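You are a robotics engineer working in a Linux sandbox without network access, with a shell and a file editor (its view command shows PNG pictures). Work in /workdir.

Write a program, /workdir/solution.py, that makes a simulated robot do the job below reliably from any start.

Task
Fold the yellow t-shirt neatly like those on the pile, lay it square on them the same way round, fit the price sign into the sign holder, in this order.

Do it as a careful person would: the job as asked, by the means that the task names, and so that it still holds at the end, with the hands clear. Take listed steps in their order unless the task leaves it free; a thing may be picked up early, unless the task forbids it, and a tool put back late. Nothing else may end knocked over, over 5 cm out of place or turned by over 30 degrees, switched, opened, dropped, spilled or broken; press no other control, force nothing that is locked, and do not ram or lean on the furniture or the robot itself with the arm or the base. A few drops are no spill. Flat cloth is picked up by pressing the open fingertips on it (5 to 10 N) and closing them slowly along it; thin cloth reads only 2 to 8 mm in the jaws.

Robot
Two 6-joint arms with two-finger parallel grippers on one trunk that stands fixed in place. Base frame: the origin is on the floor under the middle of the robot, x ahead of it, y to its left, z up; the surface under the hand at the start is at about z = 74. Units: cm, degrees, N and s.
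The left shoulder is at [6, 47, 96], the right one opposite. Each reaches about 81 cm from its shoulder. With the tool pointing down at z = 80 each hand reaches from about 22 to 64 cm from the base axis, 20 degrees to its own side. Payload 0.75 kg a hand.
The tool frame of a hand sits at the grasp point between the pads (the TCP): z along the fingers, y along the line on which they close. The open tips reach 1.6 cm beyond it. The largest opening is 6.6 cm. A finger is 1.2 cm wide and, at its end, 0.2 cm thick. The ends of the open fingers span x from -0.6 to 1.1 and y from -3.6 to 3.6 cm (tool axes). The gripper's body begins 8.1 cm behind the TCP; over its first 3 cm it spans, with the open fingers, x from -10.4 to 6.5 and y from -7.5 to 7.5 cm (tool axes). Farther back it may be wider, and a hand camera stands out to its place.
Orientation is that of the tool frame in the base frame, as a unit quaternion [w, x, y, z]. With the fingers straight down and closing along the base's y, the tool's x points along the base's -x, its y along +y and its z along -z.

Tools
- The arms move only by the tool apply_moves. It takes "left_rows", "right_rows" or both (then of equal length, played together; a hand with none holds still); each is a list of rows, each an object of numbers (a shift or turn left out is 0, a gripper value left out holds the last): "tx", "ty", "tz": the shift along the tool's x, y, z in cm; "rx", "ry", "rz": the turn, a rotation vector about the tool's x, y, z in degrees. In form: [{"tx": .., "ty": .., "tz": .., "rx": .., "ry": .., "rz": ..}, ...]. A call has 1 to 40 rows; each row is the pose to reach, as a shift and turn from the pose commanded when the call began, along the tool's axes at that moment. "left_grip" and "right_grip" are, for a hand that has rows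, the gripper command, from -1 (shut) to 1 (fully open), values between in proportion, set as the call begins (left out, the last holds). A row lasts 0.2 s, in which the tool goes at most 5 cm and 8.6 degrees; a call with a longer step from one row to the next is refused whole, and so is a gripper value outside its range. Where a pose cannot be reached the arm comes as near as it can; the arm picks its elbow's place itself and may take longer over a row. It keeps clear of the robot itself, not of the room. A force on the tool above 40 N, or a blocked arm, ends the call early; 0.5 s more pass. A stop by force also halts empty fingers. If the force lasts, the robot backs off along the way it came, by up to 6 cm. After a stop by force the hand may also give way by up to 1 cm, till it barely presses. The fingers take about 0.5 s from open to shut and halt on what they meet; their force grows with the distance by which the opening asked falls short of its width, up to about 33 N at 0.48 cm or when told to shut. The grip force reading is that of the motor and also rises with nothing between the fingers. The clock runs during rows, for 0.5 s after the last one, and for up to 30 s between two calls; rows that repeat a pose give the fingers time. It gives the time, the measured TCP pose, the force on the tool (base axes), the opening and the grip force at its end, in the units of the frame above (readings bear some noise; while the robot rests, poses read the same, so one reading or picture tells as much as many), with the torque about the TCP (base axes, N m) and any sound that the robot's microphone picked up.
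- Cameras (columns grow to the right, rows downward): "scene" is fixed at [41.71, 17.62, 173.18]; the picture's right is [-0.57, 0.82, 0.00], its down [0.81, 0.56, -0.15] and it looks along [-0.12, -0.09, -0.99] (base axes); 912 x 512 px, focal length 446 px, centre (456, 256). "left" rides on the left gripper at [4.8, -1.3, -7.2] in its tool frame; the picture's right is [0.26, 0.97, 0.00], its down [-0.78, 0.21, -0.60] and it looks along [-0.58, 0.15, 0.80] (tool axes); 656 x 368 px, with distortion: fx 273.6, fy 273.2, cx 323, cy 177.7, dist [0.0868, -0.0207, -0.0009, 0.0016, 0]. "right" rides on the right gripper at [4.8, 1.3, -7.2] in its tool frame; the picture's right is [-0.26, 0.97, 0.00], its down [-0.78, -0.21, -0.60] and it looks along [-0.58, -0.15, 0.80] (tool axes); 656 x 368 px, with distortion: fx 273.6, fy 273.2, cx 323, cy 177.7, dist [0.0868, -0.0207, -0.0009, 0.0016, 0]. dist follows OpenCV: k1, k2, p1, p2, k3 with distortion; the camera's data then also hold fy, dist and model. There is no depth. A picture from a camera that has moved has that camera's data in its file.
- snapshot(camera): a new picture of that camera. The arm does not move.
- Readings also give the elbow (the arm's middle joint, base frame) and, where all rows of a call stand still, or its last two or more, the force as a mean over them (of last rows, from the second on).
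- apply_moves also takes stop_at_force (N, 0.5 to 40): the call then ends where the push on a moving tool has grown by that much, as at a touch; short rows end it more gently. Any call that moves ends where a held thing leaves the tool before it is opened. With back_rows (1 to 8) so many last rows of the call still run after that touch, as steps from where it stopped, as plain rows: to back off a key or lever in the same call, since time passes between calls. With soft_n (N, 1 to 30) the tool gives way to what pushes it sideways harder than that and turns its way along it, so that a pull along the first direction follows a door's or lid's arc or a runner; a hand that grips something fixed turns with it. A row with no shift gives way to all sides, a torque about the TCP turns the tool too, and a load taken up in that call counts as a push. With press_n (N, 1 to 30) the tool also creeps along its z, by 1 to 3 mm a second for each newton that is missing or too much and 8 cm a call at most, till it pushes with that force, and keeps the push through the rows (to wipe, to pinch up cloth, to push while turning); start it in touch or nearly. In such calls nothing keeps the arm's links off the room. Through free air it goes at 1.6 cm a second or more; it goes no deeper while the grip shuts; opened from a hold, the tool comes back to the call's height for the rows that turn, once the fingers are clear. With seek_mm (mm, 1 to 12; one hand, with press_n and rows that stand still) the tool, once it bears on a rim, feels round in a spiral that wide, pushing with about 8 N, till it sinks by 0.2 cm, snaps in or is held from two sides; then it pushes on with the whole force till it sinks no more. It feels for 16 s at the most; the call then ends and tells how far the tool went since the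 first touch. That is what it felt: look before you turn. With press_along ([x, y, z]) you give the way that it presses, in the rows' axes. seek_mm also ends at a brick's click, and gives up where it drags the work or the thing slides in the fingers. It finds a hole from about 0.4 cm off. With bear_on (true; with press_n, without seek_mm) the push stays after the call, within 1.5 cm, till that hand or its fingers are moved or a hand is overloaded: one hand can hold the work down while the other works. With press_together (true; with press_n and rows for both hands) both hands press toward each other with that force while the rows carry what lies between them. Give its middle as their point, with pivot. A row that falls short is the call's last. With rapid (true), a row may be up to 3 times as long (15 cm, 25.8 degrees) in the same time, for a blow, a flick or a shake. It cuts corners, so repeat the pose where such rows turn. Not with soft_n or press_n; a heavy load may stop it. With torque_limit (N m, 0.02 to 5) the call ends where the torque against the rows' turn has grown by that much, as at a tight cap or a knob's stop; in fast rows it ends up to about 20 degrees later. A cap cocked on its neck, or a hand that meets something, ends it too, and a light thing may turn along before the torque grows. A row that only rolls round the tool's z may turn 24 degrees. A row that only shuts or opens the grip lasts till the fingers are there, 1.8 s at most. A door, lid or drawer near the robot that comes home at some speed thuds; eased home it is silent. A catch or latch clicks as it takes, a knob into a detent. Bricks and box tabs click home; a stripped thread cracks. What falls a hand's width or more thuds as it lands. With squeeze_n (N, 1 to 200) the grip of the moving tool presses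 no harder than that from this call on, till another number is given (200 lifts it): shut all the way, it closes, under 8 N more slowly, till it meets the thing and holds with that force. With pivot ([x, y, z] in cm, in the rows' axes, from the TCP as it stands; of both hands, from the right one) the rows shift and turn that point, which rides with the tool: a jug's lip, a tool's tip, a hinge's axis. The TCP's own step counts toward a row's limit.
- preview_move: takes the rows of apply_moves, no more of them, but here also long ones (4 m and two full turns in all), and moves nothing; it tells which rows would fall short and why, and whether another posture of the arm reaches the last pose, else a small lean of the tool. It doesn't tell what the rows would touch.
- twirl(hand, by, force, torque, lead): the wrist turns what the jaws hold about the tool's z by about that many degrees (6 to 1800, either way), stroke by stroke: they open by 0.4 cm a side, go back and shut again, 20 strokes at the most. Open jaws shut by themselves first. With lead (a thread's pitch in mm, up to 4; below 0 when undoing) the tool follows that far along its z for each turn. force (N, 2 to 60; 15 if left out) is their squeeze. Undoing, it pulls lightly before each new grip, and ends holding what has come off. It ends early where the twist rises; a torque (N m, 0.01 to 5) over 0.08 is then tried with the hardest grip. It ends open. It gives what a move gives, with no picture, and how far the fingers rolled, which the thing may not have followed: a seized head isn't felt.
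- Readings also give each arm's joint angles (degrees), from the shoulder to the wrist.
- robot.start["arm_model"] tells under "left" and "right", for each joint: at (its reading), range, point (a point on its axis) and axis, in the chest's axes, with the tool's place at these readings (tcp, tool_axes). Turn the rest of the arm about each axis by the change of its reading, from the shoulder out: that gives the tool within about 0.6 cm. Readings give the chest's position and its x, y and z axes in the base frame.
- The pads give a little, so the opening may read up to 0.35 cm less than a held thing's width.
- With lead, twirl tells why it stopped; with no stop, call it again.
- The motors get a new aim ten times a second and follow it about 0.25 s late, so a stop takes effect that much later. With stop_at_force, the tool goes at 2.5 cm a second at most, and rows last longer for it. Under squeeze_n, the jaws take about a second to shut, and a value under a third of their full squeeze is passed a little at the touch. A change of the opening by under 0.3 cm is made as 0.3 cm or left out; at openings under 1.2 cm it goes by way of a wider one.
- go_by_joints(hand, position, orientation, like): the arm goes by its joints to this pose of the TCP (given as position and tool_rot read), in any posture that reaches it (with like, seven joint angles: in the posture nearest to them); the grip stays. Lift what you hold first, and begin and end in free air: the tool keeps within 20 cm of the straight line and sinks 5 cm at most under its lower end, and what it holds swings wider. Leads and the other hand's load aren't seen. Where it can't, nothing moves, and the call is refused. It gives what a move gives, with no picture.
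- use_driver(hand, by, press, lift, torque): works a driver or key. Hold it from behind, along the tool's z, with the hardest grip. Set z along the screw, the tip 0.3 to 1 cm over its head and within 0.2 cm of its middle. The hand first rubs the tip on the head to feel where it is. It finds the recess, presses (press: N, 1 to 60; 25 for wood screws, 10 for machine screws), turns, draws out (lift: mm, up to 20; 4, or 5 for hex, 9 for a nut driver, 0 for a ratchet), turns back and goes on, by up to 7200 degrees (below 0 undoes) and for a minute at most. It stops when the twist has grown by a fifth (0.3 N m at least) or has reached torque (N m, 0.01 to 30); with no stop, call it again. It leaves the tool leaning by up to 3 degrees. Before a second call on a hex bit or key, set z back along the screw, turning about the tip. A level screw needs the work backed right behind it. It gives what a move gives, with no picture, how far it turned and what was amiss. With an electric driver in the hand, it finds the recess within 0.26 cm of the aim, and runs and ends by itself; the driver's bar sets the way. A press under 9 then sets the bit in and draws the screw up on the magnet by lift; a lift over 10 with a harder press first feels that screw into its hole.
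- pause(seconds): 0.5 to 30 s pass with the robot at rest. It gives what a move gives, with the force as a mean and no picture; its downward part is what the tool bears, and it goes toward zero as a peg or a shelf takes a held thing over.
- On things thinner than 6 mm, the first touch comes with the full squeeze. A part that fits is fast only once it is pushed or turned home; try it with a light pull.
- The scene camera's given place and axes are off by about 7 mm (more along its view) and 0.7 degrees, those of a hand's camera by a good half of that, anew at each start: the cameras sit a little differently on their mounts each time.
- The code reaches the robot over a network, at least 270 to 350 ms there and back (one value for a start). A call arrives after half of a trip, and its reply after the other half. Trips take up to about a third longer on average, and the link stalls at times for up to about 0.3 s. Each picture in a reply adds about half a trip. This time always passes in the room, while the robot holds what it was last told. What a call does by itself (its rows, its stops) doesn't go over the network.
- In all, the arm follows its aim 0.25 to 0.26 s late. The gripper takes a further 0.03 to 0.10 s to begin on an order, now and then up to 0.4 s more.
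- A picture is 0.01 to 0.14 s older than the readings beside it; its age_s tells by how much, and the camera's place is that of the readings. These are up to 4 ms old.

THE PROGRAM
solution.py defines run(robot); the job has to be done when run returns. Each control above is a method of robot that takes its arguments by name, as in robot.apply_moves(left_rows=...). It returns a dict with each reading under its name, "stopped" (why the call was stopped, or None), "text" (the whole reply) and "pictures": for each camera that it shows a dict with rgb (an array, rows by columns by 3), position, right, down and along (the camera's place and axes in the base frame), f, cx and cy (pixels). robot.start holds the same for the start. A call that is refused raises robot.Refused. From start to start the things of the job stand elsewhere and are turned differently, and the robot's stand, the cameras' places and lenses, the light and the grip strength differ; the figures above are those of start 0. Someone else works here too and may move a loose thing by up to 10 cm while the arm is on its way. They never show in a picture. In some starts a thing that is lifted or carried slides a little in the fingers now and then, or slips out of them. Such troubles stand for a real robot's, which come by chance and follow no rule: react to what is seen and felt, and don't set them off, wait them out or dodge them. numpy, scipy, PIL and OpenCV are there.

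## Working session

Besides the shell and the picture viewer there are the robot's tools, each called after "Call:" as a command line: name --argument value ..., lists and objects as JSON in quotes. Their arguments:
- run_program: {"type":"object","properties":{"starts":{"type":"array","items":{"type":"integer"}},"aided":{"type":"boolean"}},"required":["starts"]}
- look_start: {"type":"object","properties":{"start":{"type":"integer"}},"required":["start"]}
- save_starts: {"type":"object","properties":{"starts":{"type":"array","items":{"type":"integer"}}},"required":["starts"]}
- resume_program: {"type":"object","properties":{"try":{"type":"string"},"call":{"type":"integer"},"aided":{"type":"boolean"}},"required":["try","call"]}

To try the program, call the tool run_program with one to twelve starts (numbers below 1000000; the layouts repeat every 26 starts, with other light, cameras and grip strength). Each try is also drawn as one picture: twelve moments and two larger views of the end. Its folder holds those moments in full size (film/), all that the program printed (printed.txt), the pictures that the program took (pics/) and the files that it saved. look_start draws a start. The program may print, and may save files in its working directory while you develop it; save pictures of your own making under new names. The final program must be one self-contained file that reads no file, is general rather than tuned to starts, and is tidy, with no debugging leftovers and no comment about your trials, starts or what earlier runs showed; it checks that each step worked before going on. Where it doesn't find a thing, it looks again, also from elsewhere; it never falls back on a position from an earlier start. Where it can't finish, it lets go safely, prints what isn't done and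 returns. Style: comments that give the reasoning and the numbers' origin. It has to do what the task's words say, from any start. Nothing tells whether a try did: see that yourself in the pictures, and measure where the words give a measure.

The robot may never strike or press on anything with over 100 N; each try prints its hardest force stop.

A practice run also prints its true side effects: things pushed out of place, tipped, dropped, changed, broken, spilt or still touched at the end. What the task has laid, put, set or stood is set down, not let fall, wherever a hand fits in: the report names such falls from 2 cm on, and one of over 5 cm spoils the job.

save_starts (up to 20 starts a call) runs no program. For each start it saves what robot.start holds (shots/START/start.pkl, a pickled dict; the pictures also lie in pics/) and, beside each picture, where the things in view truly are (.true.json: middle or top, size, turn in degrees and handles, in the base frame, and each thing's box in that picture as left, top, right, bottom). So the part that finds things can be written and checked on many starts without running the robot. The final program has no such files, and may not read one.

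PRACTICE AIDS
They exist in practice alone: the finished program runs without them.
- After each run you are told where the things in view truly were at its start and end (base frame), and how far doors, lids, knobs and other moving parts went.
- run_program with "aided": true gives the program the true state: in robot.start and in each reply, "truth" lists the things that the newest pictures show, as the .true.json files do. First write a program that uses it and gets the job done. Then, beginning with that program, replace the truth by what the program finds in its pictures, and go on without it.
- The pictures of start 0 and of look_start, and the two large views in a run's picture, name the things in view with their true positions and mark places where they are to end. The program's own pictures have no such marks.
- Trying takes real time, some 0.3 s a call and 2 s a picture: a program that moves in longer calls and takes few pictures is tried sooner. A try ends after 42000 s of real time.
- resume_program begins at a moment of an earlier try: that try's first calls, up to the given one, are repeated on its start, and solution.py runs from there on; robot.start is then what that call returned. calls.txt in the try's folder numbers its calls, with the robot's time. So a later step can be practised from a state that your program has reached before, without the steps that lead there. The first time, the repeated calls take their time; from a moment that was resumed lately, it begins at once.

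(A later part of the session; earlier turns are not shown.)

```bash
cd /workdir; diff /tmp/src_047/p5.py src/p5.py | head -220
```

```text
373,374c373,374
<     def lift_sleeves(self, hem):
<         """Take the shirt up again by its sleeves, where they were laid. Gives half the hands' span."""
---
>     def find_sleeves(self, chest):
>         """Where to pinch the sleeves that lie to both sides of that place; None if one offers no hold."""
377c377,379
<             sleeve = hem.to_base(combinations(np.arange(23, 35, 0.5), SPREAD_FROM[1] + side * np.arange(14, SLEEVE - 0.5, 0.5), [TABLE]))
---
>             sleeve = chest.to_base(combinations(np.arange(-5.5, 6.5, 0.5), side * np.arange(14, SLEEVE - 0.5, 0.5), [TABLE + 0.7]))
>             # The pile has the same colour as the sleeve, so the pinch keeps off it.
>             free = (room.pinch_room(hand, sleeve) > -2) & (room.to_pile(sleeve) > 2) & ~Chart.read(room.off_table, sleeve + 2 * side * chest.left)
380,391c382,406
<                 # Well within the cloth, as far out as there is room for a pinch, and near the hands' line.
<                 solid = np.all([view.sample("cloth", sleeve + way(heading)) > 0.5 for heading in range(0, 360, 60)], 0)
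<                 points = sleeve[solid & (room.pinch_room(hand, sleeve) > -2)]
<                 own = hem.to_own(points)
<                 return points[(side * own[:, 1] - 0.2 * np.abs(own[:, 0] - 28.5)).argmax()] if len(points) > 8 else None
< 
<             spots[hand] = self.find(f"shirt's {hand} sleeve", end, sleeve.mean(0))
<         log('SLEEVES', *[hem.to_own(spot) for spot in spots.values()])  #DEV
<         self.hover(spots)
<         self.pinch({hand: Grip(spots[hand], hem.heading + 90, 4, -0.7 * side * hem.left) for hand, side in SIDES.items()})
<         self.carry({hand: [carrying(hand, at(spot, 96), 15)] for hand, spot in spots.items()}, step=3)
<         return np.linalg.norm(spots["left"] - spots["right"]) / 2
---
>                 # Well within the cloth, as far out as can be, and near the line through the chest.
>                 points = sleeve[free & np.all([view.sample("cloth", sleeve + way(heading)) > 0.5 for heading in range(0, 360, 60)], 0)]
>                 own = chest.to_own(points)
>                 return points[(side * own[:, 1] - 0.3 * np.abs(own[:, 0])).argmax()] if len(points) > 8 else None
> 
>             spots[hand] = self.search(end, sleeve.mean(0)) if free.sum() > 8 else None
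>             log('SLEEVE', hand, free.sum(), None if spots[hand] is None else chest.to_own(spots[hand]))  #DEV
>             if spots[hand] is None:
>                 return None
>         return spots
> 
>     def spread_again(self, hem, chest):
>         """Take the shirt up by its sleeves, which lie to both sides of that place, and spread it
>         anew. False if they offer no hold."""
>         spots = self.find_sleeves(chest)
>         if spots is None or not self.hover(spots):
>             return False
>         self.pinch({hand: Grip(spots[hand], chest.heading + 90, 4, -0.5 * side * chest.left) for hand, side in SIDES.items()})
>         # Cloth that lies across the pile takes 4 cm more for the way up and down.
>         slack = 2 * (self.room.to_pile(chest.origin) < 0)
>         self.carry({hand: [carrying(hand, at(spots[hand] + out * side * chest.left, z), 15) for out, z in ((0, 84), (slack, 96), (slack, 112))]
>                     for hand, side in SIDES.items()}, step=3)
>         left, right = (chest.to_own(spots[hand])[1] for hand in HANDS)
>         self.shake_out(Place(hem(0, (left + right) / 2), hem.heading), (left - right) / 2 + slack)
>         return True
430,431c445,446
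<         """Spread the shirt out and double it. It is spread anew if it doesn't come to lie flat, and
<         put back where it was taken if a hand loses it."""
---
>         """Spread the shirt out and double it. It is spread anew if it doesn't come to lie flat or
>         is doubled awry, and put back where it was taken if a hand loses it."""
443,445c458,464
<                 if line and (count or hem.to_own(line.origin)[0] < HALF + 3):
<                     return self.double(line)
<                 self.shake_out(hem, self.lift_sleeves(hem))
---
>                 bunched = line and not count and hem.to_own(line.origin)[0] > HALF + 3
>                 bunched = bunched or self.force('flat', count)  #DEV
>                 if (bunched or not line) and self.spread_again(hem, Place(hem(28.5, SPREAD_FROM[1]), hem.heading)) or not line:
>                     continue
>                 fold = self.double(line)
>                 if count > 1 or self.lies_true(fold) or not self.spread_again(hem, Place(fold(11.5), fold.heading)):
>                     return fold
450a470,477
>     def lies_true(self, fold):
>         """Whether the print is where it belongs for that fold. If it is over 2 cm short of there,
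>         the hem juts out beyond the collar; if it is askew, there is a pleat."""
>         seen = self.search(lambda view: find_doubled(view, fold), fold(11))
>         if self.force('doubled', 0):  #DEV
>             return False  #DEV
>         return bool(seen) and fold.to_own(seen.origin)[0] > -2 and fold.gap(seen)[1] < 5
> 
487,488c514,515
<         # Where the corner is out of view, the thickness tells: the shoulder alone reads 0.33 at most.
<         if bared > 3 if len(corner) > 400 else arms.opening("right") > 0.35:
---
>         # The corner may be out of view, but the thickness tells too: the shoulder alone reads 0.33 at most.
>         if bared > 1.2 or arms.opening("right") > 0.335:
517,519c544,545
<         for ahead, left in ((0.5, -0.5), (-0.9, -1), (1.2, -0.8)):
<             if self.has_hem(fold):
<                 break
---
>         # Each new pinch gathers more cloth and takes the collar off the middle, so there is just one.
>         if not self.has_hem(fold):
521c547
<             headings.update(self.pinch({"right": far._replace(spot=far.spot + ahead * fold.ahead + left * fold.left)}))
---
>             headings.update(self.pinch({"right": far._replace(spot=far.spot + 0.5 * fold.ahead - 0.3 * fold.left)}))
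553a580,595
>     def slide_packet(self, packet, goal):
>         hand = min(HANDS, key=lambda hand: distance(hand, packet.origin))
>         self.drag(hand, packet(0, 0, STACK_TOP - 0.7), goal.origin - packet.origin, goal.heading - packet.heading, 6.6)
> 
>     def square_packet(self):
>         """See that the folded shirt lies square on the pile. If need be, slide it there by its top."""
>         pile = self.room.pile
>         for count in range(3):
>             packet = self.find("folded shirt's print", lambda view: find_packet(view, pile), pile.origin)
>             if pile.near(packet, 1.5, 6) or count == 2:
>                 break
>             self.slide_packet(packet, pile)
>             state(self, 'squared', pile)  #DEV
>         if not pile.near(packet, 2.5, 10) or jutting(self.last_view, pile) > 2.5:
>             raise Trouble("the shirt does not lie neatly folded and square on the pile")
> 
567,568c609
<         if not self.search(lambda view: packet_is_neat(view, room.pile) or None, room.pile.origin):
<             raise Trouble("the shirt does not lie neatly folded and square on the pile")
---
>         self.square_packet()
```

```bash
cd /workdir && for d in runs/048_*; do echo "== $d"; grep -hE "^(SLEEVE|DOUBLED \(|COLLAR|PACKET|HEM|TROUBLE)" $d/log.txt | cut -c1-130; done 2>/dev/null | head -260
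```

```text
== runs/048_start246
SLEEVE left 384 [ 0.  21.5 74.7]
SLEEVE right 27 [ -4.  -15.5  74.7]
DOUBLED (45.3 -4.1 h9.8) (44.9 -5.2 h8.5) [-0.53 -0.98] -2.13 1.0 0.81395084
DOUBLED (45.3 -4.1 h9.8) (44.9 -5.1 h8.5) [-0.53 -0.97] -2.13 1.0 0.8154545
COLLAR [2.6 2.4] 0.003
HEM 25.94 4.94 0.28 [-2.32 -0.32  6.17]
PACKET [-2.08 -0.56] -11.66 0.6550155
PACKET [0.42 0.63] -10.12 0.2861231
PACKET [0.11 0.15] -5.1 0.26880243
PACKET [0.08 0.09] -5.72 0.264838
PACKET [-0.24  1.16] -1.18 0.26387304
== runs/048_start247
SLEEVE left 342 [-0.  20.  74.7]
SLEEVE right 128 [ -1.5 -21.5  74.7]
SLEEVE left 342 [ 0.  21.  74.7]
SLEEVE right 128 [  0.  -21.5  74.7]
SLEEVE left 342 [ 0.5 21.  74.7]
SLEEVE right 128 [  0.  -21.5  74.7]
SLEEVE left 342 [-0.  21.5 74.7]
SLEEVE right 128 [  0.  -21.5  74.7]
SLEEVE left 342 [-0.  21.5 74.7]
SLEEVE right 128 [  0.5 -21.5  74.7]
DOUBLED (45.3 -0.7 h-8.4) (44.0 3.0 h5.2) [-1.92  3.52] 22.6 1.0 0.007690241
DOUBLED (45.3 -0.7 h-8.4) (44.4 5.1 h-3.7) [-1.74  5.65] 7.78 1.0 0.0
TROUBLE the shirt does not lie neatly doubled
PACKET [-1.58  3.06] -30.03 0.011357059
== runs/048_start249
DOUBLED (45.3 -0.9 h-5.4) (44.2 1.0 h-8.4) [-1.25  1.74] -5.0 1.0 0.68371195
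SLEEVE left 384 [-0.  19.5 74.7]
SLEEVE right 0 None
DOUBLED (45.3 -0.9 h-5.4) (44.7 0.6 h-5.1) [-0.79  1.41] 0.58 1.0 0.6796567
COLLAR [-0.4 -0.4] 0.064
HEM 21.56 5.12 0.4 [-2.24 -0.01  6.56]
PACKET [-0.38 -0.33] -3.77 0.68960375
PACKET [-0.34 -0.16] -1.89 0.688863
PACKET [ 1.05 -0.96] -4.8 0.55138826
== runs/048_start250
SLEEVE left 384 [ 0.5 21.5 74.7]
SLEEVE right 74 [ -4.5 -18.5  74.7]
DOUBLED (43.5 -1.9 h-1.4) (40.8 -2.1 h-8.4) [-2.71 -0.23] -11.64 1.0 0.3209176
SLEEVE left 384 [-4.5 19.  74.7]
SLEEVE right 0 None
DOUBLED (43.5 -1.9 h-1.4) (40.8 -2.1 h-8.4) [-2.71 -0.23] -11.66 1.0 0.31716308
COLLAR [-2.6 -1.4] 0.005
HEM 32.75 10.25 0.47 [-2.05  0.31  8.35]
PACKET [-5.94  0.65] 13.46 0.7045531
PACKET [-1.51  1.88] 6.7 0.4098645
PACKET [0.22 0.85] -7.74 0.19666831
PACKET [-0.88  3.13] 27.74 0.247287
TROUBLE the folded shirt's print is not to be seen
PACKET [0.17 0.96] -5.93 0.20714249
== runs/048_start251
DOUBLED (48.7 -3.5 h-4.1) (48.0 -2.1 h-4.6) [-0.86  1.43] -0.85 1.0 0.6640706
SLEEVE left 384 [-0.  19.  74.7]
SLEEVE right 98 [ -1.  -16.5  74.7]
DOUBLED (48.7 -3.5 h-4.1) (48.2 -2.7 h-5.2) [-0.59  0.82] -1.78 1.0 0.68316644
DOUBLED (48.7 -3.5 h-4.1) (48.2 -2.7 h-5.2) [-0.59  0.83] -1.84 1.0 0.68293387
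COLLAR [-0.2  0.6] 0.054
HEM 19.12 4.38 0.31 [-2.21 -0.06  6.16]
PACKET [ 0.73 -0.62] -4.53 0.703936
PACKET [ 0.73 -0.62] -4.5 0.7029015
PACKET [0.74 1.25] -0.38 0.5516543
== runs/048_start253
DOUBLED (43.1 -6.0 h5.1) (42.5 -4.1 h4.9) [-0.43  1.96] -0.22 1.0 0.6840853
SLEEVE left 384 [-1.5 21.  74.7]
SLEEVE right 336 [  1.  -16.5  74.7]
DOUBLED (43.1 -6.0 h5.1) (43.1 -4.2 h3.4) [0.14 1.81] -2.71 1.0 0.700122
DOUBLED (43.1 -6.0 h5.1) (43.1 -4.2 h3.4) [0.14 1.81] -2.78 1.0 0.70044154
COLLAR [ 0.  -0.4] 0.065
HEM 9.31 0.56 0.4 [-2.2 -0.4  6.3]
PACKET [0.07 0.11] -3.77 0.69288194
PACKET [0.08 0.06] -4.71 0.6881011
PACKET [ 0.79 -0.51] -6.43 0.5737773
PACKET [ 0.99 -0.14] -9.11 0.45726216
PACKET [ 0.49 -0.17] -8.67 0.39136893
== runs/048_start256
DOUBLED (47.0 -0.9 h-7.0) (47.3 0.6 h-8.1) [0.14 1.5 ] -1.94 1.0 0.76748127
SLEEVE left 384 [-1.5 21.5 74.7]
SLEEVE right 226 [ -1.  -18.   74.7]
DOUBLED (47.0 -0.9 h-7.0) (46.9 0.1 h-9.2) [-0.16  0.9 ] -3.74 1.0 0.7712882
DOUBLED (47.0 -0.9 h-7.0) (47.0 0.1 h-9.3) [-0.16  0.91] -3.82 1.0 0.77598083
COLLAR [-0.  -0.2] 0.041
HEM 0.0 0.0 0.39 [-2.15  0.27  6.25]
PACKET [0.65 0.34] -1.67 0.73888606
PACKET [0.65 0.35] -1.56 0.7406419
PACKET [ 1.25 -0.06] -1.19 0.630374
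== runs/048_start259
DOUBLED (47.8 -3.9 h7.7) (47.6 -4.6 h6.4) [-0.32 -0.62] -2.19 1.0 0.71834177
SLEEVE left 384 [-0.  17.5 74.7]
SLEEVE right 202 [ -1.  -18.5  74.7]
DOUBLED (47.8 -3.9 h7.7) (47.1 -4.9 h8.5) [-0.85 -0.85] 1.33 1.0 0.704033
DOUBLED (47.8 -3.9 h7.7) (47.1 -4.9 h8.5) [-0.86 -0.85] 1.31 1.0 0.7044235
COLLAR [-0.2  0.8] 0.055
HEM 23.44 2.5 0.3 [-2.23 -0.63  5.83]
PACKET [0.64 0.32] 0.5 0.69003034
PACKET [0.64 0.32] 0.44 0.6922067
PACKET [1.66 0.17] -4.88 0.53450346
PACKET [ 0.47 -0.22] -6.31 0.4623531
PACKET [-0.54  0.07] 3.59 0.5641997
== runs/048_start261
DOUBLED (44.7 -3.6 h10.8) (43.7 -2.9 h10.3) [-0.91  0.91] -0.76 1.0 0.720497
SLEEVE left 384 [ 0.  18.  74.7]
SLEEVE right 292 [ -1.  -19.   74.7]
DOUBLED (44.7 -3.6 h10.8) (44.1 -3.4 h10.2) [-0.54  0.36] -0.97 1.0 0.72868305
DOUBLED (44.7 -3.6 h10.8) (44.1 -3.4 h10.2) [-0.55  0.37] -0.98 1.0 0.7202632
COLLAR [0.  0.2] 0.066
HEM 24.62 5.31 0.36 [-2.03 -0.78  6.08]
PACKET [1.25 0.31] 0.68 0.6613628
PACKET [1.06 0.26] 1.43 0.6686294
PACKET [2.27 0.72] 1.11 0.5744424
PACKET [0.02 0.04] 0.6 0.5264036
== runs/048_start268
SLEEVE left 384 [ 0.  21.5 74.7]
SLEEVE right 30 [ -5.  -16.   74.7]
DOUBLED (36.7 -9.8 h10.1) (36.2 -10.3 h12.3) [-0.61 -0.43] 3.64 1.0 0.44113874
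DOUBLED (36.7 -9.8 h10.1) (36.2 -10.3 h12.2) [-0.63 -0.42] 3.46 1.0 0.44300917
COLLAR [2.8 2.8] 0.008
HEM 21.12 6.62 0.23 [-2.09 -0.63  7.1 ]
PACKET [-1.76  1.14] 4.39 0.23870851
PACKET [-2.66  4.04] 22.21 0.43294594
PACKET [-0.93 -1.39] -11.59 0.47196043
PACKET [0.14 0.57] -1.0 0.46833137
PACKET [0.13 0.46] -1.51 0.46237695
PACKET [1.16 0.25] -4.96 0.47918367
== runs/048_start270
DOUBLED (43.7 -3.3 h22.5) (42.3 -2.9 h21.8) [-1.19  0.86] -1.2 1.0 0.7307059
SLEEVE left 384 [-0.5 19.5 74.7]
SLEEVE right 336 [ -0.  -18.   74.7]
DOUBLED (43.7 -3.3 h22.5) (42.7 -2.9 h20.6) [-0.82  0.74] -3.17 1.0 0.7378325
DOUBLED (43.7 -3.3 h22.5) (42.7 -2.9 h20.6) [-0.82  0.74] -3.17 1.0 0.7404969
COLLAR [0. 0.] 0.068
HEM 19.81 1.75 0.38 [-2.1  -0.94  6.07]
PACKET [-1.73 -0.01] -0.07 0.6389406
PACKET [0.76 0.84] -1.41 0.5530558
PACKET [0.78 0.92] -1.58 0.5251945
PACKET [2.1  0.63] -3.49 0.5984426
PACKET [0.88 0.05] -7.88 0.49393585
PACKET [ 0.34 -0.23] -10.21 0.3938785
TROUBLE the shirt does not lie neatly folded and square on the pile
== runs/048_start287
DOUBLED (43.8 -3.2 h8.8) (42.4 -3.8 h8.7) [-1.49 -0.36] -0.06 1.0 0.65314907
SLEEVE left 384 [-1.5 17.  74.7]
SLEEVE right 285 [  0.  -18.5  74.7]
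DOUBLED (43.8 -3.2 h8.8) (42.2 -1.6 h9.0) [-1.36  1.81] 0.45 1.0 0.59233767
DOUBLED (43.8 -3.2 h8.8) (42.2 -1.7 h9.4) [-1.36  1.72] 1.09 1.0 0.60163033
COLLAR [-0.6  0.6] 0.063
TROUBLE the fingers get no hold of the cloth
PACKET [1.12 6.83] -7.41 0.56170857
PACKET [1.56 5.23] -10.69 0.5234856
PACKET [ 0.69 -0.2 ] -11.1 0.4600336
PACKET [0.25 0.58] -4.18 0.3725582
TROUBLE the shirt does not lie neatly folded and square on the pile
```

```bash
cd /workdir && for r in 036 038 039 040 043 046 048; do for d in runs/${r}_*; do [ -f $d/log.txt ] && echo "$d $(grep -hE '^TIPS' $d/log.txt | tr '\n' ' ') | $(grep -hE '^COLLAR' $d/log.txt | awk '{print $NF}' | tr '\n' ' ') | $(grep -chE '^SLEEVES' $d/log.txt)"; done; done
```

```text
runs/036_start53 TIPS 1.1 1.6 TIPS 1.2 1.9 TIPS 1.2 1.9  |  | 0
runs/036_start54 TIPS 0.6 0.8 TIPS 0.7 0.5 TIPS 0.7 0.4  |  | 0
runs/036_start55 TIPS 0.4 1.7 TIPS 0.8 1.3 TIPS 0.8 1.3  |  | 0
runs/036_start60 TIPS 0.7 1.4 TIPS 0.8 1.7 TIPS 0.8 1.7  |  | 0
runs/036_start68  |  | 0
runs/036_start70 TIPS 0.4 1.7 TIPS 0.6 1.0 TIPS 1.0 1.0 TIPS 0.8 1.0  |  | 0
runs/036_start79 TIPS 0.9 0.9 TIPS 1.1 1.5 TIPS 1.1 1.5  |  | 0
runs/036_start80 TIPS 1.7 1.3 TIPS 0.3 1.1 TIPS 0.0 1.1  |  | 0
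runs/036_start81 TIPS 0.2 0.9 TIPS 0.4 0.7 TIPS 0.4 0.7  |  | 0
runs/036_start86 TIPS 0.3 1.0 TIPS 0.3 0.9 TIPS 0.3 0.9  |  | 0
runs/036_start91 TIPS 0.5 1.6 TIPS 2.0 1.8 TIPS 1.1 1.7 TIPS 1.1 1.7  |  | 0
runs/036_start94 TIPS 0.4 1.8 TIPS 0.1 1.8 TIPS 0.4 1.8  |  | 0
runs/038_start104 TIPS 0.4 1.6 TIPS 1.5 0.2 TIPS 0.6 0.2  |  | 0
runs/038_start107 TIPS 0.2 1.2 TIPS 0.8 1.1 TIPS 0.8 1.1  |  | 0
runs/038_start112 TIPS 1.8 2.3 TIPS 2.1 2.8 TIPS 2.2 2.8  |  | 0
runs/038_start117 TIPS 1.9 1.6 TIPS 0.6 1.8 TIPS 0.6 1.8  |  | 0
runs/038_start120 TIPS 2.1 0.7 TIPS 0.2 1.7 TIPS 0.2 1.7  |  | 0
runs/038_start122 TIPS 1.7 3.1 TIPS 0.6 0.8 TIPS 0.6 0.8  |  | 0
runs/038_start123 TIPS 0.4 1.9 TIPS 2.9 1.0 TIPS 3.1 1.0  |  | 0
runs/038_start127 TIPS 0.2 1.2 TIPS 0.6 1.2 TIPS 0.6 1.2  |  | 0
runs/038_start129 TIPS 0.5 1.2 TIPS 1.0 1.2 TIPS 1.0 1.2  |  | 0
runs/038_start135 TIPS 2.3 0.6 TIPS 1.0 1.9 TIPS 1.0 1.9  |  | 0
runs/039_start104 TIPS 0.2 1.5 TIPS 1.4 0.5 TIPS 0.6 0.4  |  | 1
runs/039_start107 TIPS 0.2 1.2 TIPS 0.6 1.0 TIPS 0.6 1.0  | 0.064  | 0
runs/039_start112 TIPS 1.6 2.3 TIPS 2.4 2.7 TIPS 2.4 2.7  | 0.066  | 1
runs/039_start117 TIPS 1.7 1.6 TIPS 0.9 1.9 TIPS 0.9 1.9  | 0.064  | 0
runs/039_start120 TIPS 2.1 0.5 TIPS 0.4 1.4 TIPS 0.4 1.4  | 0.064  | 1
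runs/039_start121 TIPS 1.5 1.2 TIPS 0.8 1.9 TIPS 0.8 1.9  | 0.064  | 0
runs/039_start122 TIPS 1.7 3.0 TIPS 0.6 0.7 TIPS 0.6 0.7  | 0.061  | 0
runs/039_start123 TIPS 0.4 1.7 TIPS 3.3 1.1 TIPS 3.1 1.0  | 0.055  | 0
runs/039_start125 TIPS 0.9 1.5 TIPS 1.0 0.4 TIPS 1.0 0.4  | 0.059  | 0
runs/039_start127 TIPS 0.2 1.2 TIPS 1.1 0.9 TIPS 1.1 0.9  | 0.065  | 0
runs/039_start129 TIPS 0.5 1.5 TIPS 1.9 1.0 TIPS 1.9 1.0 TIPS 1.3 1.1  |  | 0
runs/039_start135 TIPS 2.3 0.6 TIPS 1.1 1.8 TIPS 1.5 1.9 TIPS 1.1 1.9  | 0.04  | 0
runs/040_start108 TIPS 0.7 1.5 TIPS 1.2 0.9 TIPS 1.4 0.9 TIPS 1.4 0.9  | 0.058  | 0
runs/040_start110 TIPS 6.1 0.7 TIPS 0.6 2.1 TIPS 0.6 2.1  | 0.064  | 0
runs/040_start112 TIPS 1.5 2.3 TIPS 1.9 2.4 TIPS 1.9 2.4  | 0.065  | 0
runs/040_start113 TIPS 0.7 1.7 TIPS 0.8 1.8 TIPS 0.8 1.8  | 0.041  | 0
runs/040_start117 TIPS 1.9 1.6 TIPS 1.0 1.8 TIPS 1.0 1.8  | 0.064  | 0
runs/040_start118 TIPS 1.7 1.8 TIPS 0.7 1.0 TIPS 0.9 1.0  | 0.063  | 0
runs/040_start119 TIPS 0.3 1.5 TIPS 0.7 1.3 TIPS 0.7 1.3  | 0.061  | 0
runs/040_start122 TIPS 1.7 3.1 TIPS 0.6 0.8 TIPS 0.6 0.8  | 0.065  | 0
runs/040_start123 TIPS 0.3 1.7 TIPS 3.2 1.2 TIPS 3.2 1.1  | 0.068  | 0
runs/040_start124 TIPS 2.0 0.6 TIPS 1.3 0.9 TIPS 1.3 0.9  | 0.058  | 0
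runs/040_start126 TIPS 0.4 1.7 TIPS 0.9 1.4 TIPS 0.9 1.4  | 0.025  | 0
runs/040_start135 TIPS 2.4 0.6 TIPS 1.1 2.0 TIPS 1.7 1.9 TIPS 1.7 1.9  | 0.051  | 0
runs/043_start157 TIPS 0.4 1.4 TIPS 1.3 2.1 TIPS 1.5 2.1  | 0.067  | 0
runs/043_start158 TIPS 1.7 1.2 TIPS 0.3 1.7 TIPS 0.3 1.7  | 0.06  | 0
runs/043_start160 TIPS 1.2 1.5 TIPS 1.0 2.1 TIPS 1.0 2.1  | 0.061  | 0
runs/043_start161 TIPS 0.2 1.3 TIPS 7.1 0.9 TIPS 0.3 1.1 TIPS 0.2 1.1  | 0.058  | 0
runs/043_start169 TIPS 1.8 1.1 TIPS 0.6 1.7 TIPS 0.6 1.7  | 0.056  | 0
runs/043_start172 TIPS 0.7 1.3 TIPS 0.7 1.4 TIPS 0.7 1.4  | 0.06  | 0
runs/043_start173 TIPS 1.0 2.0 TIPS 1.1 1.4 TIPS 1.1 1.4  | 0.066  | 0
runs/043_start174 TIPS 0.7 0.4 TIPS 0.6 1.1 TIPS 1.5 1.1 TIPS 1.5 1.1  | 0.054  | 0
runs/043_start175 TIPS 4.5 0.9 TIPS 0.3 2.0 TIPS 1.6 1.9 TIPS 1.6 1.9  | 0.046  | 0
runs/043_start180 TIPS 0.2 1.3 TIPS 0.6 0.2 TIPS 0.6 0.2  | 0.064  | 0
runs/043_start181 TIPS 0.7 1.7 TIPS 1.0 1.7 TIPS 1.0 1.7  | 0.068  | 0
runs/043_start199 TIPS 0.8 2.6 TIPS 1.3 1.7 TIPS 1.3 1.7 TIPS 0.8 1.7  | 0.063  | 0
runs/046_start210 TIPS 0.1 1.3 TIPS 1.7 1.5 TIPS 1.7 1.5  | 0.063  | 0
runs/046_start212 TIPS 0.7 1.6 TIPS 1.5 2.2 TIPS 1.6 2.1 TIPS 1.6 2.1  | 0.06  | 0
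runs/046_start213 TIPS 1.9 1.1 TIPS 0.8 2.1 TIPS 0.8 2.1  | 0.04  | 0
runs/046_start216 TIPS 1.7 2.6 TIPS 0.9 1.1 TIPS 0.9 1.1  | 0.068  | 0
runs/046_start217 TIPS 0.5 1.5 TIPS 0.8 1.6 TIPS 0.8 1.6  | 0.056  | 0
runs/046_start221 TIPS 0.5 1.8 TIPS 0.7 0.7 TIPS 0.5 0.7  | 0.055  | 0
runs/046_start224 TIPS 0.9 2.2 TIPS 0.8 2.2 TIPS 0.8 2.2  | 0.063  | 0
runs/046_start225 TIPS 0.2 1.0 TIPS 0.6 1.6 TIPS 0.6 1.6  | 0.066  | 0
runs/046_start226 TIPS 0.6 1.6 TIPS 0.6 0.2 TIPS 0.6 0.5 TIPS 1.2 0.6  | 0.059  | 0
runs/046_start227 TIPS 0.6 1.6 TIPS 0.9 1.8 TIPS 0.9 1.8  | 0.059  | 0
runs/046_start231 TIPS 0.7 0.9 TIPS 0.7 1.2 TIPS 0.7 1.2  | 0.057  | 0
runs/046_start233 TIPS 0.7 1.4 TIPS 1.3 1.6 TIPS 1.3 1.6  | 0.065  | 0
runs/048_start246 TIPS 0.6 1.5 TIPS 0.9 1.7 TIPS 0.9 1.7  | 0.003  | 0
runs/048_start247 TIPS 0.6 1.7 TIPS 10.7 1.7 TIPS 10.7 1.7  |  | 0
runs/048_start249 TIPS 0.1 1.3 TIPS 0.5 1.0 TIPS 0.5 1.0  | 0.064  | 0
runs/048_start250 TIPS 0.2 1.6 TIPS 0.3 1.6 TIPS 0.3 1.6  | 0.005  | 0
runs/048_start251 TIPS 0.2 1.0 TIPS 0.9 1.6 TIPS 0.9 1.6  | 0.054  | 0
runs/048_start253 TIPS 0.6 2.1 TIPS 1.1 2.2 TIPS 1.0 2.2  | 0.065  | 0
runs/048_start256 TIPS 0.4 1.4 TIPS 0.7 1.8 TIPS 0.7 1.8  | 0.041  | 0
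runs/048_start259 TIPS 1.0 1.9 TIPS 1.5 1.9 TIPS 1.5 1.9  | 0.055  | 0
runs/048_start261 TIPS 0.8 1.1 TIPS 1.4 1.1 TIPS 1.4 1.1  | 0.066  | 0
runs/048_start268 TIPS 0.4 1.1 TIPS 0.2 1.0 TIPS 0.2 1.0  | 0.008  | 0
runs/048_start270 TIPS 2.1 0.2 TIPS 0.5 1.7  | 0.068  | 0
runs/048_start287 TIPS 1.1 1.5 TIPS 1.4 1.7 TIPS 1.3 1.7  | 0.063  | 0
```

```bash
cd /workdir && cat src/p4.py
```

```text
# ---------------------------------------------------------------- planning

RUN_UP = 2.8                    # a push starts this far from the pile, clear of the shirt's edge


def offsets(heading, aheads, lefts):
    """Offsets in a thing's frame as an array that can be added to many origins at once."""
    points = [way(heading) * ahead + way(heading + 90) * left for ahead in aheads for left in lefts]
    return np.reshape(points, (len(points), -1, 3))


def rotated(points, headings):
    return way(headings) * points[..., :1] + way(headings + 90) * points[..., 1:2]


def follow(pile, contacts, shifts, inertia):
    """The pile's origins and headings at five stages, as a point of it is moved by each shift.

    Moved off its middle it swings round; inertia (cm2) tells how little, as measured.
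    """
    headings, stages = np.full(len(shifts), pile.heading), []
    for share in np.linspace(0.2, 1, 5):
        levers = rotated(contacts, headings)
        headings = headings + np.degrees(np.cross(levers, shifts / 5)[:, 2] / (inertia + np.sum(levers ** 2, 1)))
        stages.append((pile.to_base(contacts) + shifts * share - rotated(contacts, headings), headings))
    return stages


class Stroke(NamedTuple):
    """A straight move of one hand that takes the pile along, to that place."""
    hand: str
    start: np.ndarray
    shift: np.ndarray
    heading: float
    pile: Place


class Room:
    """The table and what stands on it: tells where the shirt can be laid and pinched."""
    GRID = np.stack(np.meshgrid(np.arange(20.0, 72), np.arange(-25.0, 52), 0.0, indexing="ij"), -1).reshape(-1, 3)

    def __init__(self, view, holder, sign, pile):
        self.holder, self.sign, self.pile = holder, sign, pile
        table = table_top(view)
        self.edge = Chart.POINTS[table][:, 0].min()
        self.unseen = ~view.sees(Chart.POINTS + UP * TABLE)
        self.off_table = ~table & ~self.unseen
        cloth = ndimage.binary_dilation(ndimage.binary_fill_holes(Chart.of(view, "cloth", TABLE) > 0.5), iterations=8)
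        clutter = table & ~cloth & (Chart.of(view, "table", TABLE) < 0.3) & (self.to_pile(Chart.POINTS) > 2)
        clutter &= (self.to_holder(Chart.POINTS) > 3) & (self.to_sign(Chart.POINTS) > 4)
        clutter = ndimage.binary_opening(clutter, iterations=5)
        self.gaps = ndimage.distance_transform_edt(~clutter) * Chart.STEP if clutter.any() else np.full(table.shape, 99.0)

    def with_things(self, **places):
        room = copy.copy(self)
        vars(room).update(places)
        return room

    def to_pile(self, points):
        return self.pile.outside(points, PILE_LONG, PILE_WIDE)

    def to_holder(self, points):
        return self.holder.outside(points, HOLDER_LONG, HOLDER_WIDE)

    def to_sign(self, points):
        return np.linalg.norm((points - self.sign.origin)[..., :2], axis=-1) - SIGN_WIDE / 2

    def to_clutter(self, points):
        return Chart.read(self.gaps, points)

    def height(self, points, margin=0.0):
        """The top of whatever is at these points, or within the margin of them."""
        return np.select([self.to_clutter(points) <= margin, self.to_sign(points) < margin,
                          self.to_pile(points) < margin, self.to_holder(points) < margin],
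                         [TABLE + 10, TABLE + SIGN_HIGH, PILE_TOP, HOLDER_TOP], TABLE)

    def pinch_room(self, hand, points):
        """The room to spare (cm) for a pinch at these points; below 0 there is none."""
        surface = np.where(self.to_pile(points) < 0, PILE_TOP, TABLE)
        out = distance(hand, points)
        back = (SHOULDER[hand] - points) * vec(1, 1, 0) / out[..., None]
        best = -9.0
        for tilt in (0, 20, 30, 40, 47):
            sin, cos = np.sin(np.radians(tilt)), np.cos(np.radians(tilt))
            z = surface + TIP * cos + 0.5 * sin
            spare = reach(z, tilt) + TIP * sin - out - 1.3
            for behind in (8.1, 11.1):            # the gripper's body, 6.5 cm deep, must clear things
                under = points + back * ((behind + TIP) * sin + 6.5 * cos)
                spare = np.where(z + behind * cos - 6.5 * sin < self.height(under, 2.5) + 1, -9, spare)
            best = np.maximum(best, spare)
        return np.minimum.reduce([best, np.abs(self.to_pile(points)) - 3.5, self.to_holder(points) - 4.5,
                                  self.to_sign(points) - 8, self.to_clutter(points) - 6,
                                  points[..., 0] - self.edge - 3, out - 24])

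    def heap_place(self):
        """Where the heap's right sleeve should be pinched, with the heap to the left of it."""
        body = self.GRID + offsets(0, (-7, 7), (7, 14, 21))
        spare = np.minimum.reduce([self.pinch_room("right", self.GRID), self.pinch_room("left", self.GRID + way(80) * 21),
                                   self.to_pile(self.GRID) - 3.5, self.to_pile(body).min(0),
                                   self.to_holder(body).min(0), body[..., 0].min(0) - self.edge])
        cost = np.linalg.norm(self.GRID - vec(self.edge + 12, 14, 0), axis=1) - 5 * np.minimum(spare, 3)
        return self.GRID[(cost + 30 * Chart.read(self.unseen, body).mean(0)).argmin()]

    def flat_place(self):
        """The cost of the best place for the spread shirt, and that place: the middle of its hem."""
        right_room = np.minimum(self.pinch_room("right", self.GRID), self.to_pile(self.GRID) - 3.5)
        seams, right_room, options = self.GRID[right_room > -2], right_room[right_room > -2], []
        for heading in range(-75, 21, 5):
            u, v = way(heading), way(heading + 90)
            hem = seams + v * SEAM - u * HALF
            hands = hem + u * SPREAD_FROM[0] + v * SPREAD_FROM[1]
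            body = hem + offsets(heading, (0, 7, 14, 22), (-16, -8, 0, 8, 16))
            overhang = self.edge - body[..., 0].min(0)
            spare = np.minimum.reduce([
                right_room, self.pinch_room("left", seams + 2 * SEAM * v), self.to_pile(body).min(0) - 1,
                self.to_holder(body).min(0) - 1, 8 - overhang, hem[:, 0] - self.edge - 3, body[..., 0].min(0) - 22,
                self.to_clutter(hem + offsets(heading, (0, 16, 32), (-20, 0, 20))).min(0) - 2,
                self.to_sign(hands + offsets(heading, (22, 31), (-SLEEVE, -10, 0))).min(0) - 7,
                reach(108) - 1 - distance("right", hands - 3 * u - SLEEVE * v),
                reach(82) - distance("left", hands + 30 * u + SLEEVE * v)])
            cost = (-3 * np.minimum(spare, 2.5) - 10 * np.minimum(spare, 0) + 0.5 * np.maximum(overhang, 0) + 3 * np.maximum(overhang - 3, 0)
                    + 6 * Chart.read(self.unseen, body).mean(0) + abs(heading) / 30)
            options.append((cost.min(), heading, Place(hem[cost.argmin()], heading)))
        return min(options)[::2]

    def doubled_cost(self):
        """How near the doubled shirt comes to other things as it is laid on the pile."""
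        swept = Place(self.pile(*DOUBLED), self.pile.heading).to_base(combinations((-2, 8, 16, 24), range(-24, 25, 4), [0]))
        return 3 * max(3 - self.to_sign(swept).min(), 0) + max(1 - self.to_clutter(swept).min(), 0)

    @staticmethod
    def lay_cost(origins, headings):
        """How ill the hands would reach a pile at these places, to lay the shirt on it."""
        def spare(hand, ahead, left, longest):
            return longest - distance(hand, origins + rotated(vec(DOUBLED[0] + ahead, left), headings))

        spares = [spare("left", TRAIL, DOUBLED[1] + SEAM, reach(101)), spare("right", TRAIL, DOUBLED[1] - SEAM, reach(104))]
        for hand, along in (("right", FAR_PINCH), ("left", NEAR_PINCH)):
            spares += [spare(hand, along, -6.5, reach(83, 55)), spare(hand, along, 9.6, reach(94)), spare(hand, along, -6, reach(115))]
        # An arm that comes along the crease is in the other hand's way.
        crossing = bearing("right", origins + rotated(vec(6, -CREASE), headings)) - headings
        least = np.minimum.reduce(spares)
        short = np.maximum(-least, 0)
        return np.maximum(1.5 - least, 0) + 4 * short + 2 * short ** 2 + np.maximum(22 - crossing, 0) ** 2 / 20

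    def keeps_clear(self, stages):
        """Whether the pile passes these stages without meeting anything or leaving the table."""
        def gaps(origins, headings):
            rim = origins + np.vstack([offsets(headings, np.linspace(-11.4, 11.4, 9), (-9.4, 9.4)),
                                       offsets(headings, (-11.4, 11.4), np.linspace(-7, 7, 7))])
            return np.minimum.reduce([self.to_holder(rim), self.to_sign(rim) - 2, self.to_clutter(rim) - 1]).min(0)

        least = min(0.6, gaps(self.pile.origin, self.pile.heading)[0])
        origins, headings = stages[-1]
        on_table = ~Chart.read(self.off_table, origins + offsets(headings, (-8, 8), (-6, 6))).any(0)
        return on_table & np.all([gaps(*stage) >= least for stage in stages], 0)

    def push_home(self, home):
        """The push on a side of the pile that brings it nearest to its home, or None.

        The fingers slide along a side with little friction, so pushes are square to it and short.
        """
        normals, asides, lengths = combinations((0, -90, 90), np.arange(-7, 7.1, 1), range(2, 8)).T
        inward, levers = self.pile.heading + normals, way(normals + 90) * asides[:, None]
        starts = self.pile.to_base(levers - way(normals) * vec(PILE_LONG, PILE_WIDE, 0) / 2)
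        shifts = way(inward) * lengths[:, None]
        stages = follow(self.pile, levers, shifts, 75)
        origins, headings = stages[-1]
        misses = np.hypot(np.linalg.norm(origins - home.origin, axis=1), wrap(headings - home.heading) / 6)
        free, options = self.keeps_clear(stages), []
        for hand in HANDS:
            # The gripper's body clears the packet if it points at the side to within 35 degrees.
            tool = inward + np.clip(wrap(bearing(hand, starts) - inward), -35, 35)
            behind = starts - RUN_UP * way(inward) - way(tool) * vec(0, 2, 5, 9)[:, None, None]
            good = free & (distance(hand, starts + shifts - 15 * way(tool)) < 57.5) & (np.abs(wrap(tool - bearing(hand, starts))) < 45)
            good &= (self.to_holder(behind[:2]).min(0) > 1.8) & (self.to_sign(behind).min(0) > 5) & (self.to_clutter(behind).min(0) > 6)
            cost = np.where(good, misses + np.abs(asides) / 10, np.inf)
            k = cost.argmin()
            options.append((cost[k], Stroke(hand, starts[k], shifts[k], tool[k], Place(origins[k], headings[k]))))
        cost, stroke = min(options, key=lambda option: option[0])
        return stroke if cost < np.hypot(*home.gap(self.pile) / vec(1, 6)) - 0.3 else None

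    def return_cost(self, home):
        """Grows with the number of pushes that take the pile home from here."""
        room = self
        for count in range(5):
            if home.near(room.pile, *MAY_STAY):
                return 1.2 * count
            stroke = room.push_home(home)
            if stroke is None:
                break
            room = room.with_things(pile=stroke.pile)
        return 8 if home.near(room.pile, 4.2, 25) else 30

    def cost(self, home):
        """How hard the job is with the pile where it stands."""
        return self.lay_cost(self.pile.origin, self.pile.heading) + self.flat_place()[0] + self.doubled_cost() + self.return_cost(home)

    def plan(self, home, drags=2):
        """The cost of the best plan with up to so many drags of the pile, and its first drag or None."""
        table = combinations(range(-6, 7, 3), (-5, -2.5, 0, 2.5, 5), [0], np.arange(-18, 5, 1.5), np.arange(-21, 19, 1.5), [0])
        contacts, shifts = table[:, :3], table[:, 3:]
        stages, starts = follow(self.pile, contacts, shifts, 144), self.pile.to_base(contacts)
        origins, headings = stages[-1]
        outs = np.array([np.maximum(distance(hand, starts), distance(hand, starts + shifts)) for hand in HANDS])
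        away = np.maximum(np.linalg.norm(origins - home.origin, axis=1) / MAY_STAY[0], np.abs(wrap(headings - home.heading)) / MAY_STAY[1])
        # Beyond 72 cm from the shoulder the fingertips slide over the pile without taking it along.
        effort = (2 + 0.2 * np.linalg.norm(shifts, axis=1) + 0.15 * np.linalg.norm(contacts, axis=1) + 1.5 * (away > 0.85)
                  + 8 * np.maximum(outs.min(0) - 71.3, 0) ** 2 + 99 * ~self.keeps_clear(stages))
        costs, strokes, plans = effort + self.lay_cost(origins, headings), [], [(self.cost(home), None)]
        # The full cost is slow to reckon. It is taken for six places well apart, and for more
        # between them only while there is no good plan.
        nearest = np.full(len(costs), np.inf)
        for apart in [3] * 6 + [1.2] * 24:
            k = np.where(nearest < apart, np.inf, costs).argmin()
            if apart < 3 and min(plan[0] for plan in plans) < max(12, costs[k] + 2):
                break
            hand = HANDS[outs[:, k].argmin()]
            stroke = Stroke(hand, starts[k], shifts[k], bearing(hand, starts[k]), Place(origins[k], headings[k]))
            strokes.append((effort[k], stroke))
            plans.append((effort[k] + self.with_things(pile=stroke.pile).cost(home), stroke))
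            nearest = np.minimum(nearest, np.linalg.norm(origins - origins[k], axis=1))
        if drags > 1 and min(plan[0] for plan in plans) > 12:
            plans += [(cost + self.with_things(pile=stroke.pile).plan(home, 1)[0], stroke) for cost, stroke in strokes[:6]]
        return min(plans, key=lambda plan: plan[0])

    def ease(self, pose):
        """The room to spare (cm; 10 degrees count as 1) for the right hand in a pose near the table."""
        point, turn = pose
        spare, bend = posture("right", point, turn)
        body = point + turn.apply(combinations((-10.4, -2, 6.5), (-7.5, 0, 7.5), [-8.1]))
        tops = np.where(self.to_pile(body) < 1, STACK_TOP, self.with_things(sign=self.pile).height(body, 1))
        twist = wrap(heading_of(turn.apply([0, 1, 0])) - 90 - bearing("right", point))
        wrist = point - HAND * turn.apply(UP)     # it has to keep clear of the shoulder and of the trunk
        return min(spare - 0.5, (bend - 20) / 10, (114 - bend) / 10, (160 - abs(twist)) / 10, (body[:, 2] - tops).min() - 0.5,
                   distance("right", wrist) - 22, np.hypot(wrist[0], wrist[1] / 1.5) - 22)

    def sign_aside(self):
        """A place for the sign that is out of the way: at the table's edge, to the holder's right."""
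        return Place(vec(self.edge + 4.5, self.holder.origin[1] - 12, 0), self.holder.heading)
```

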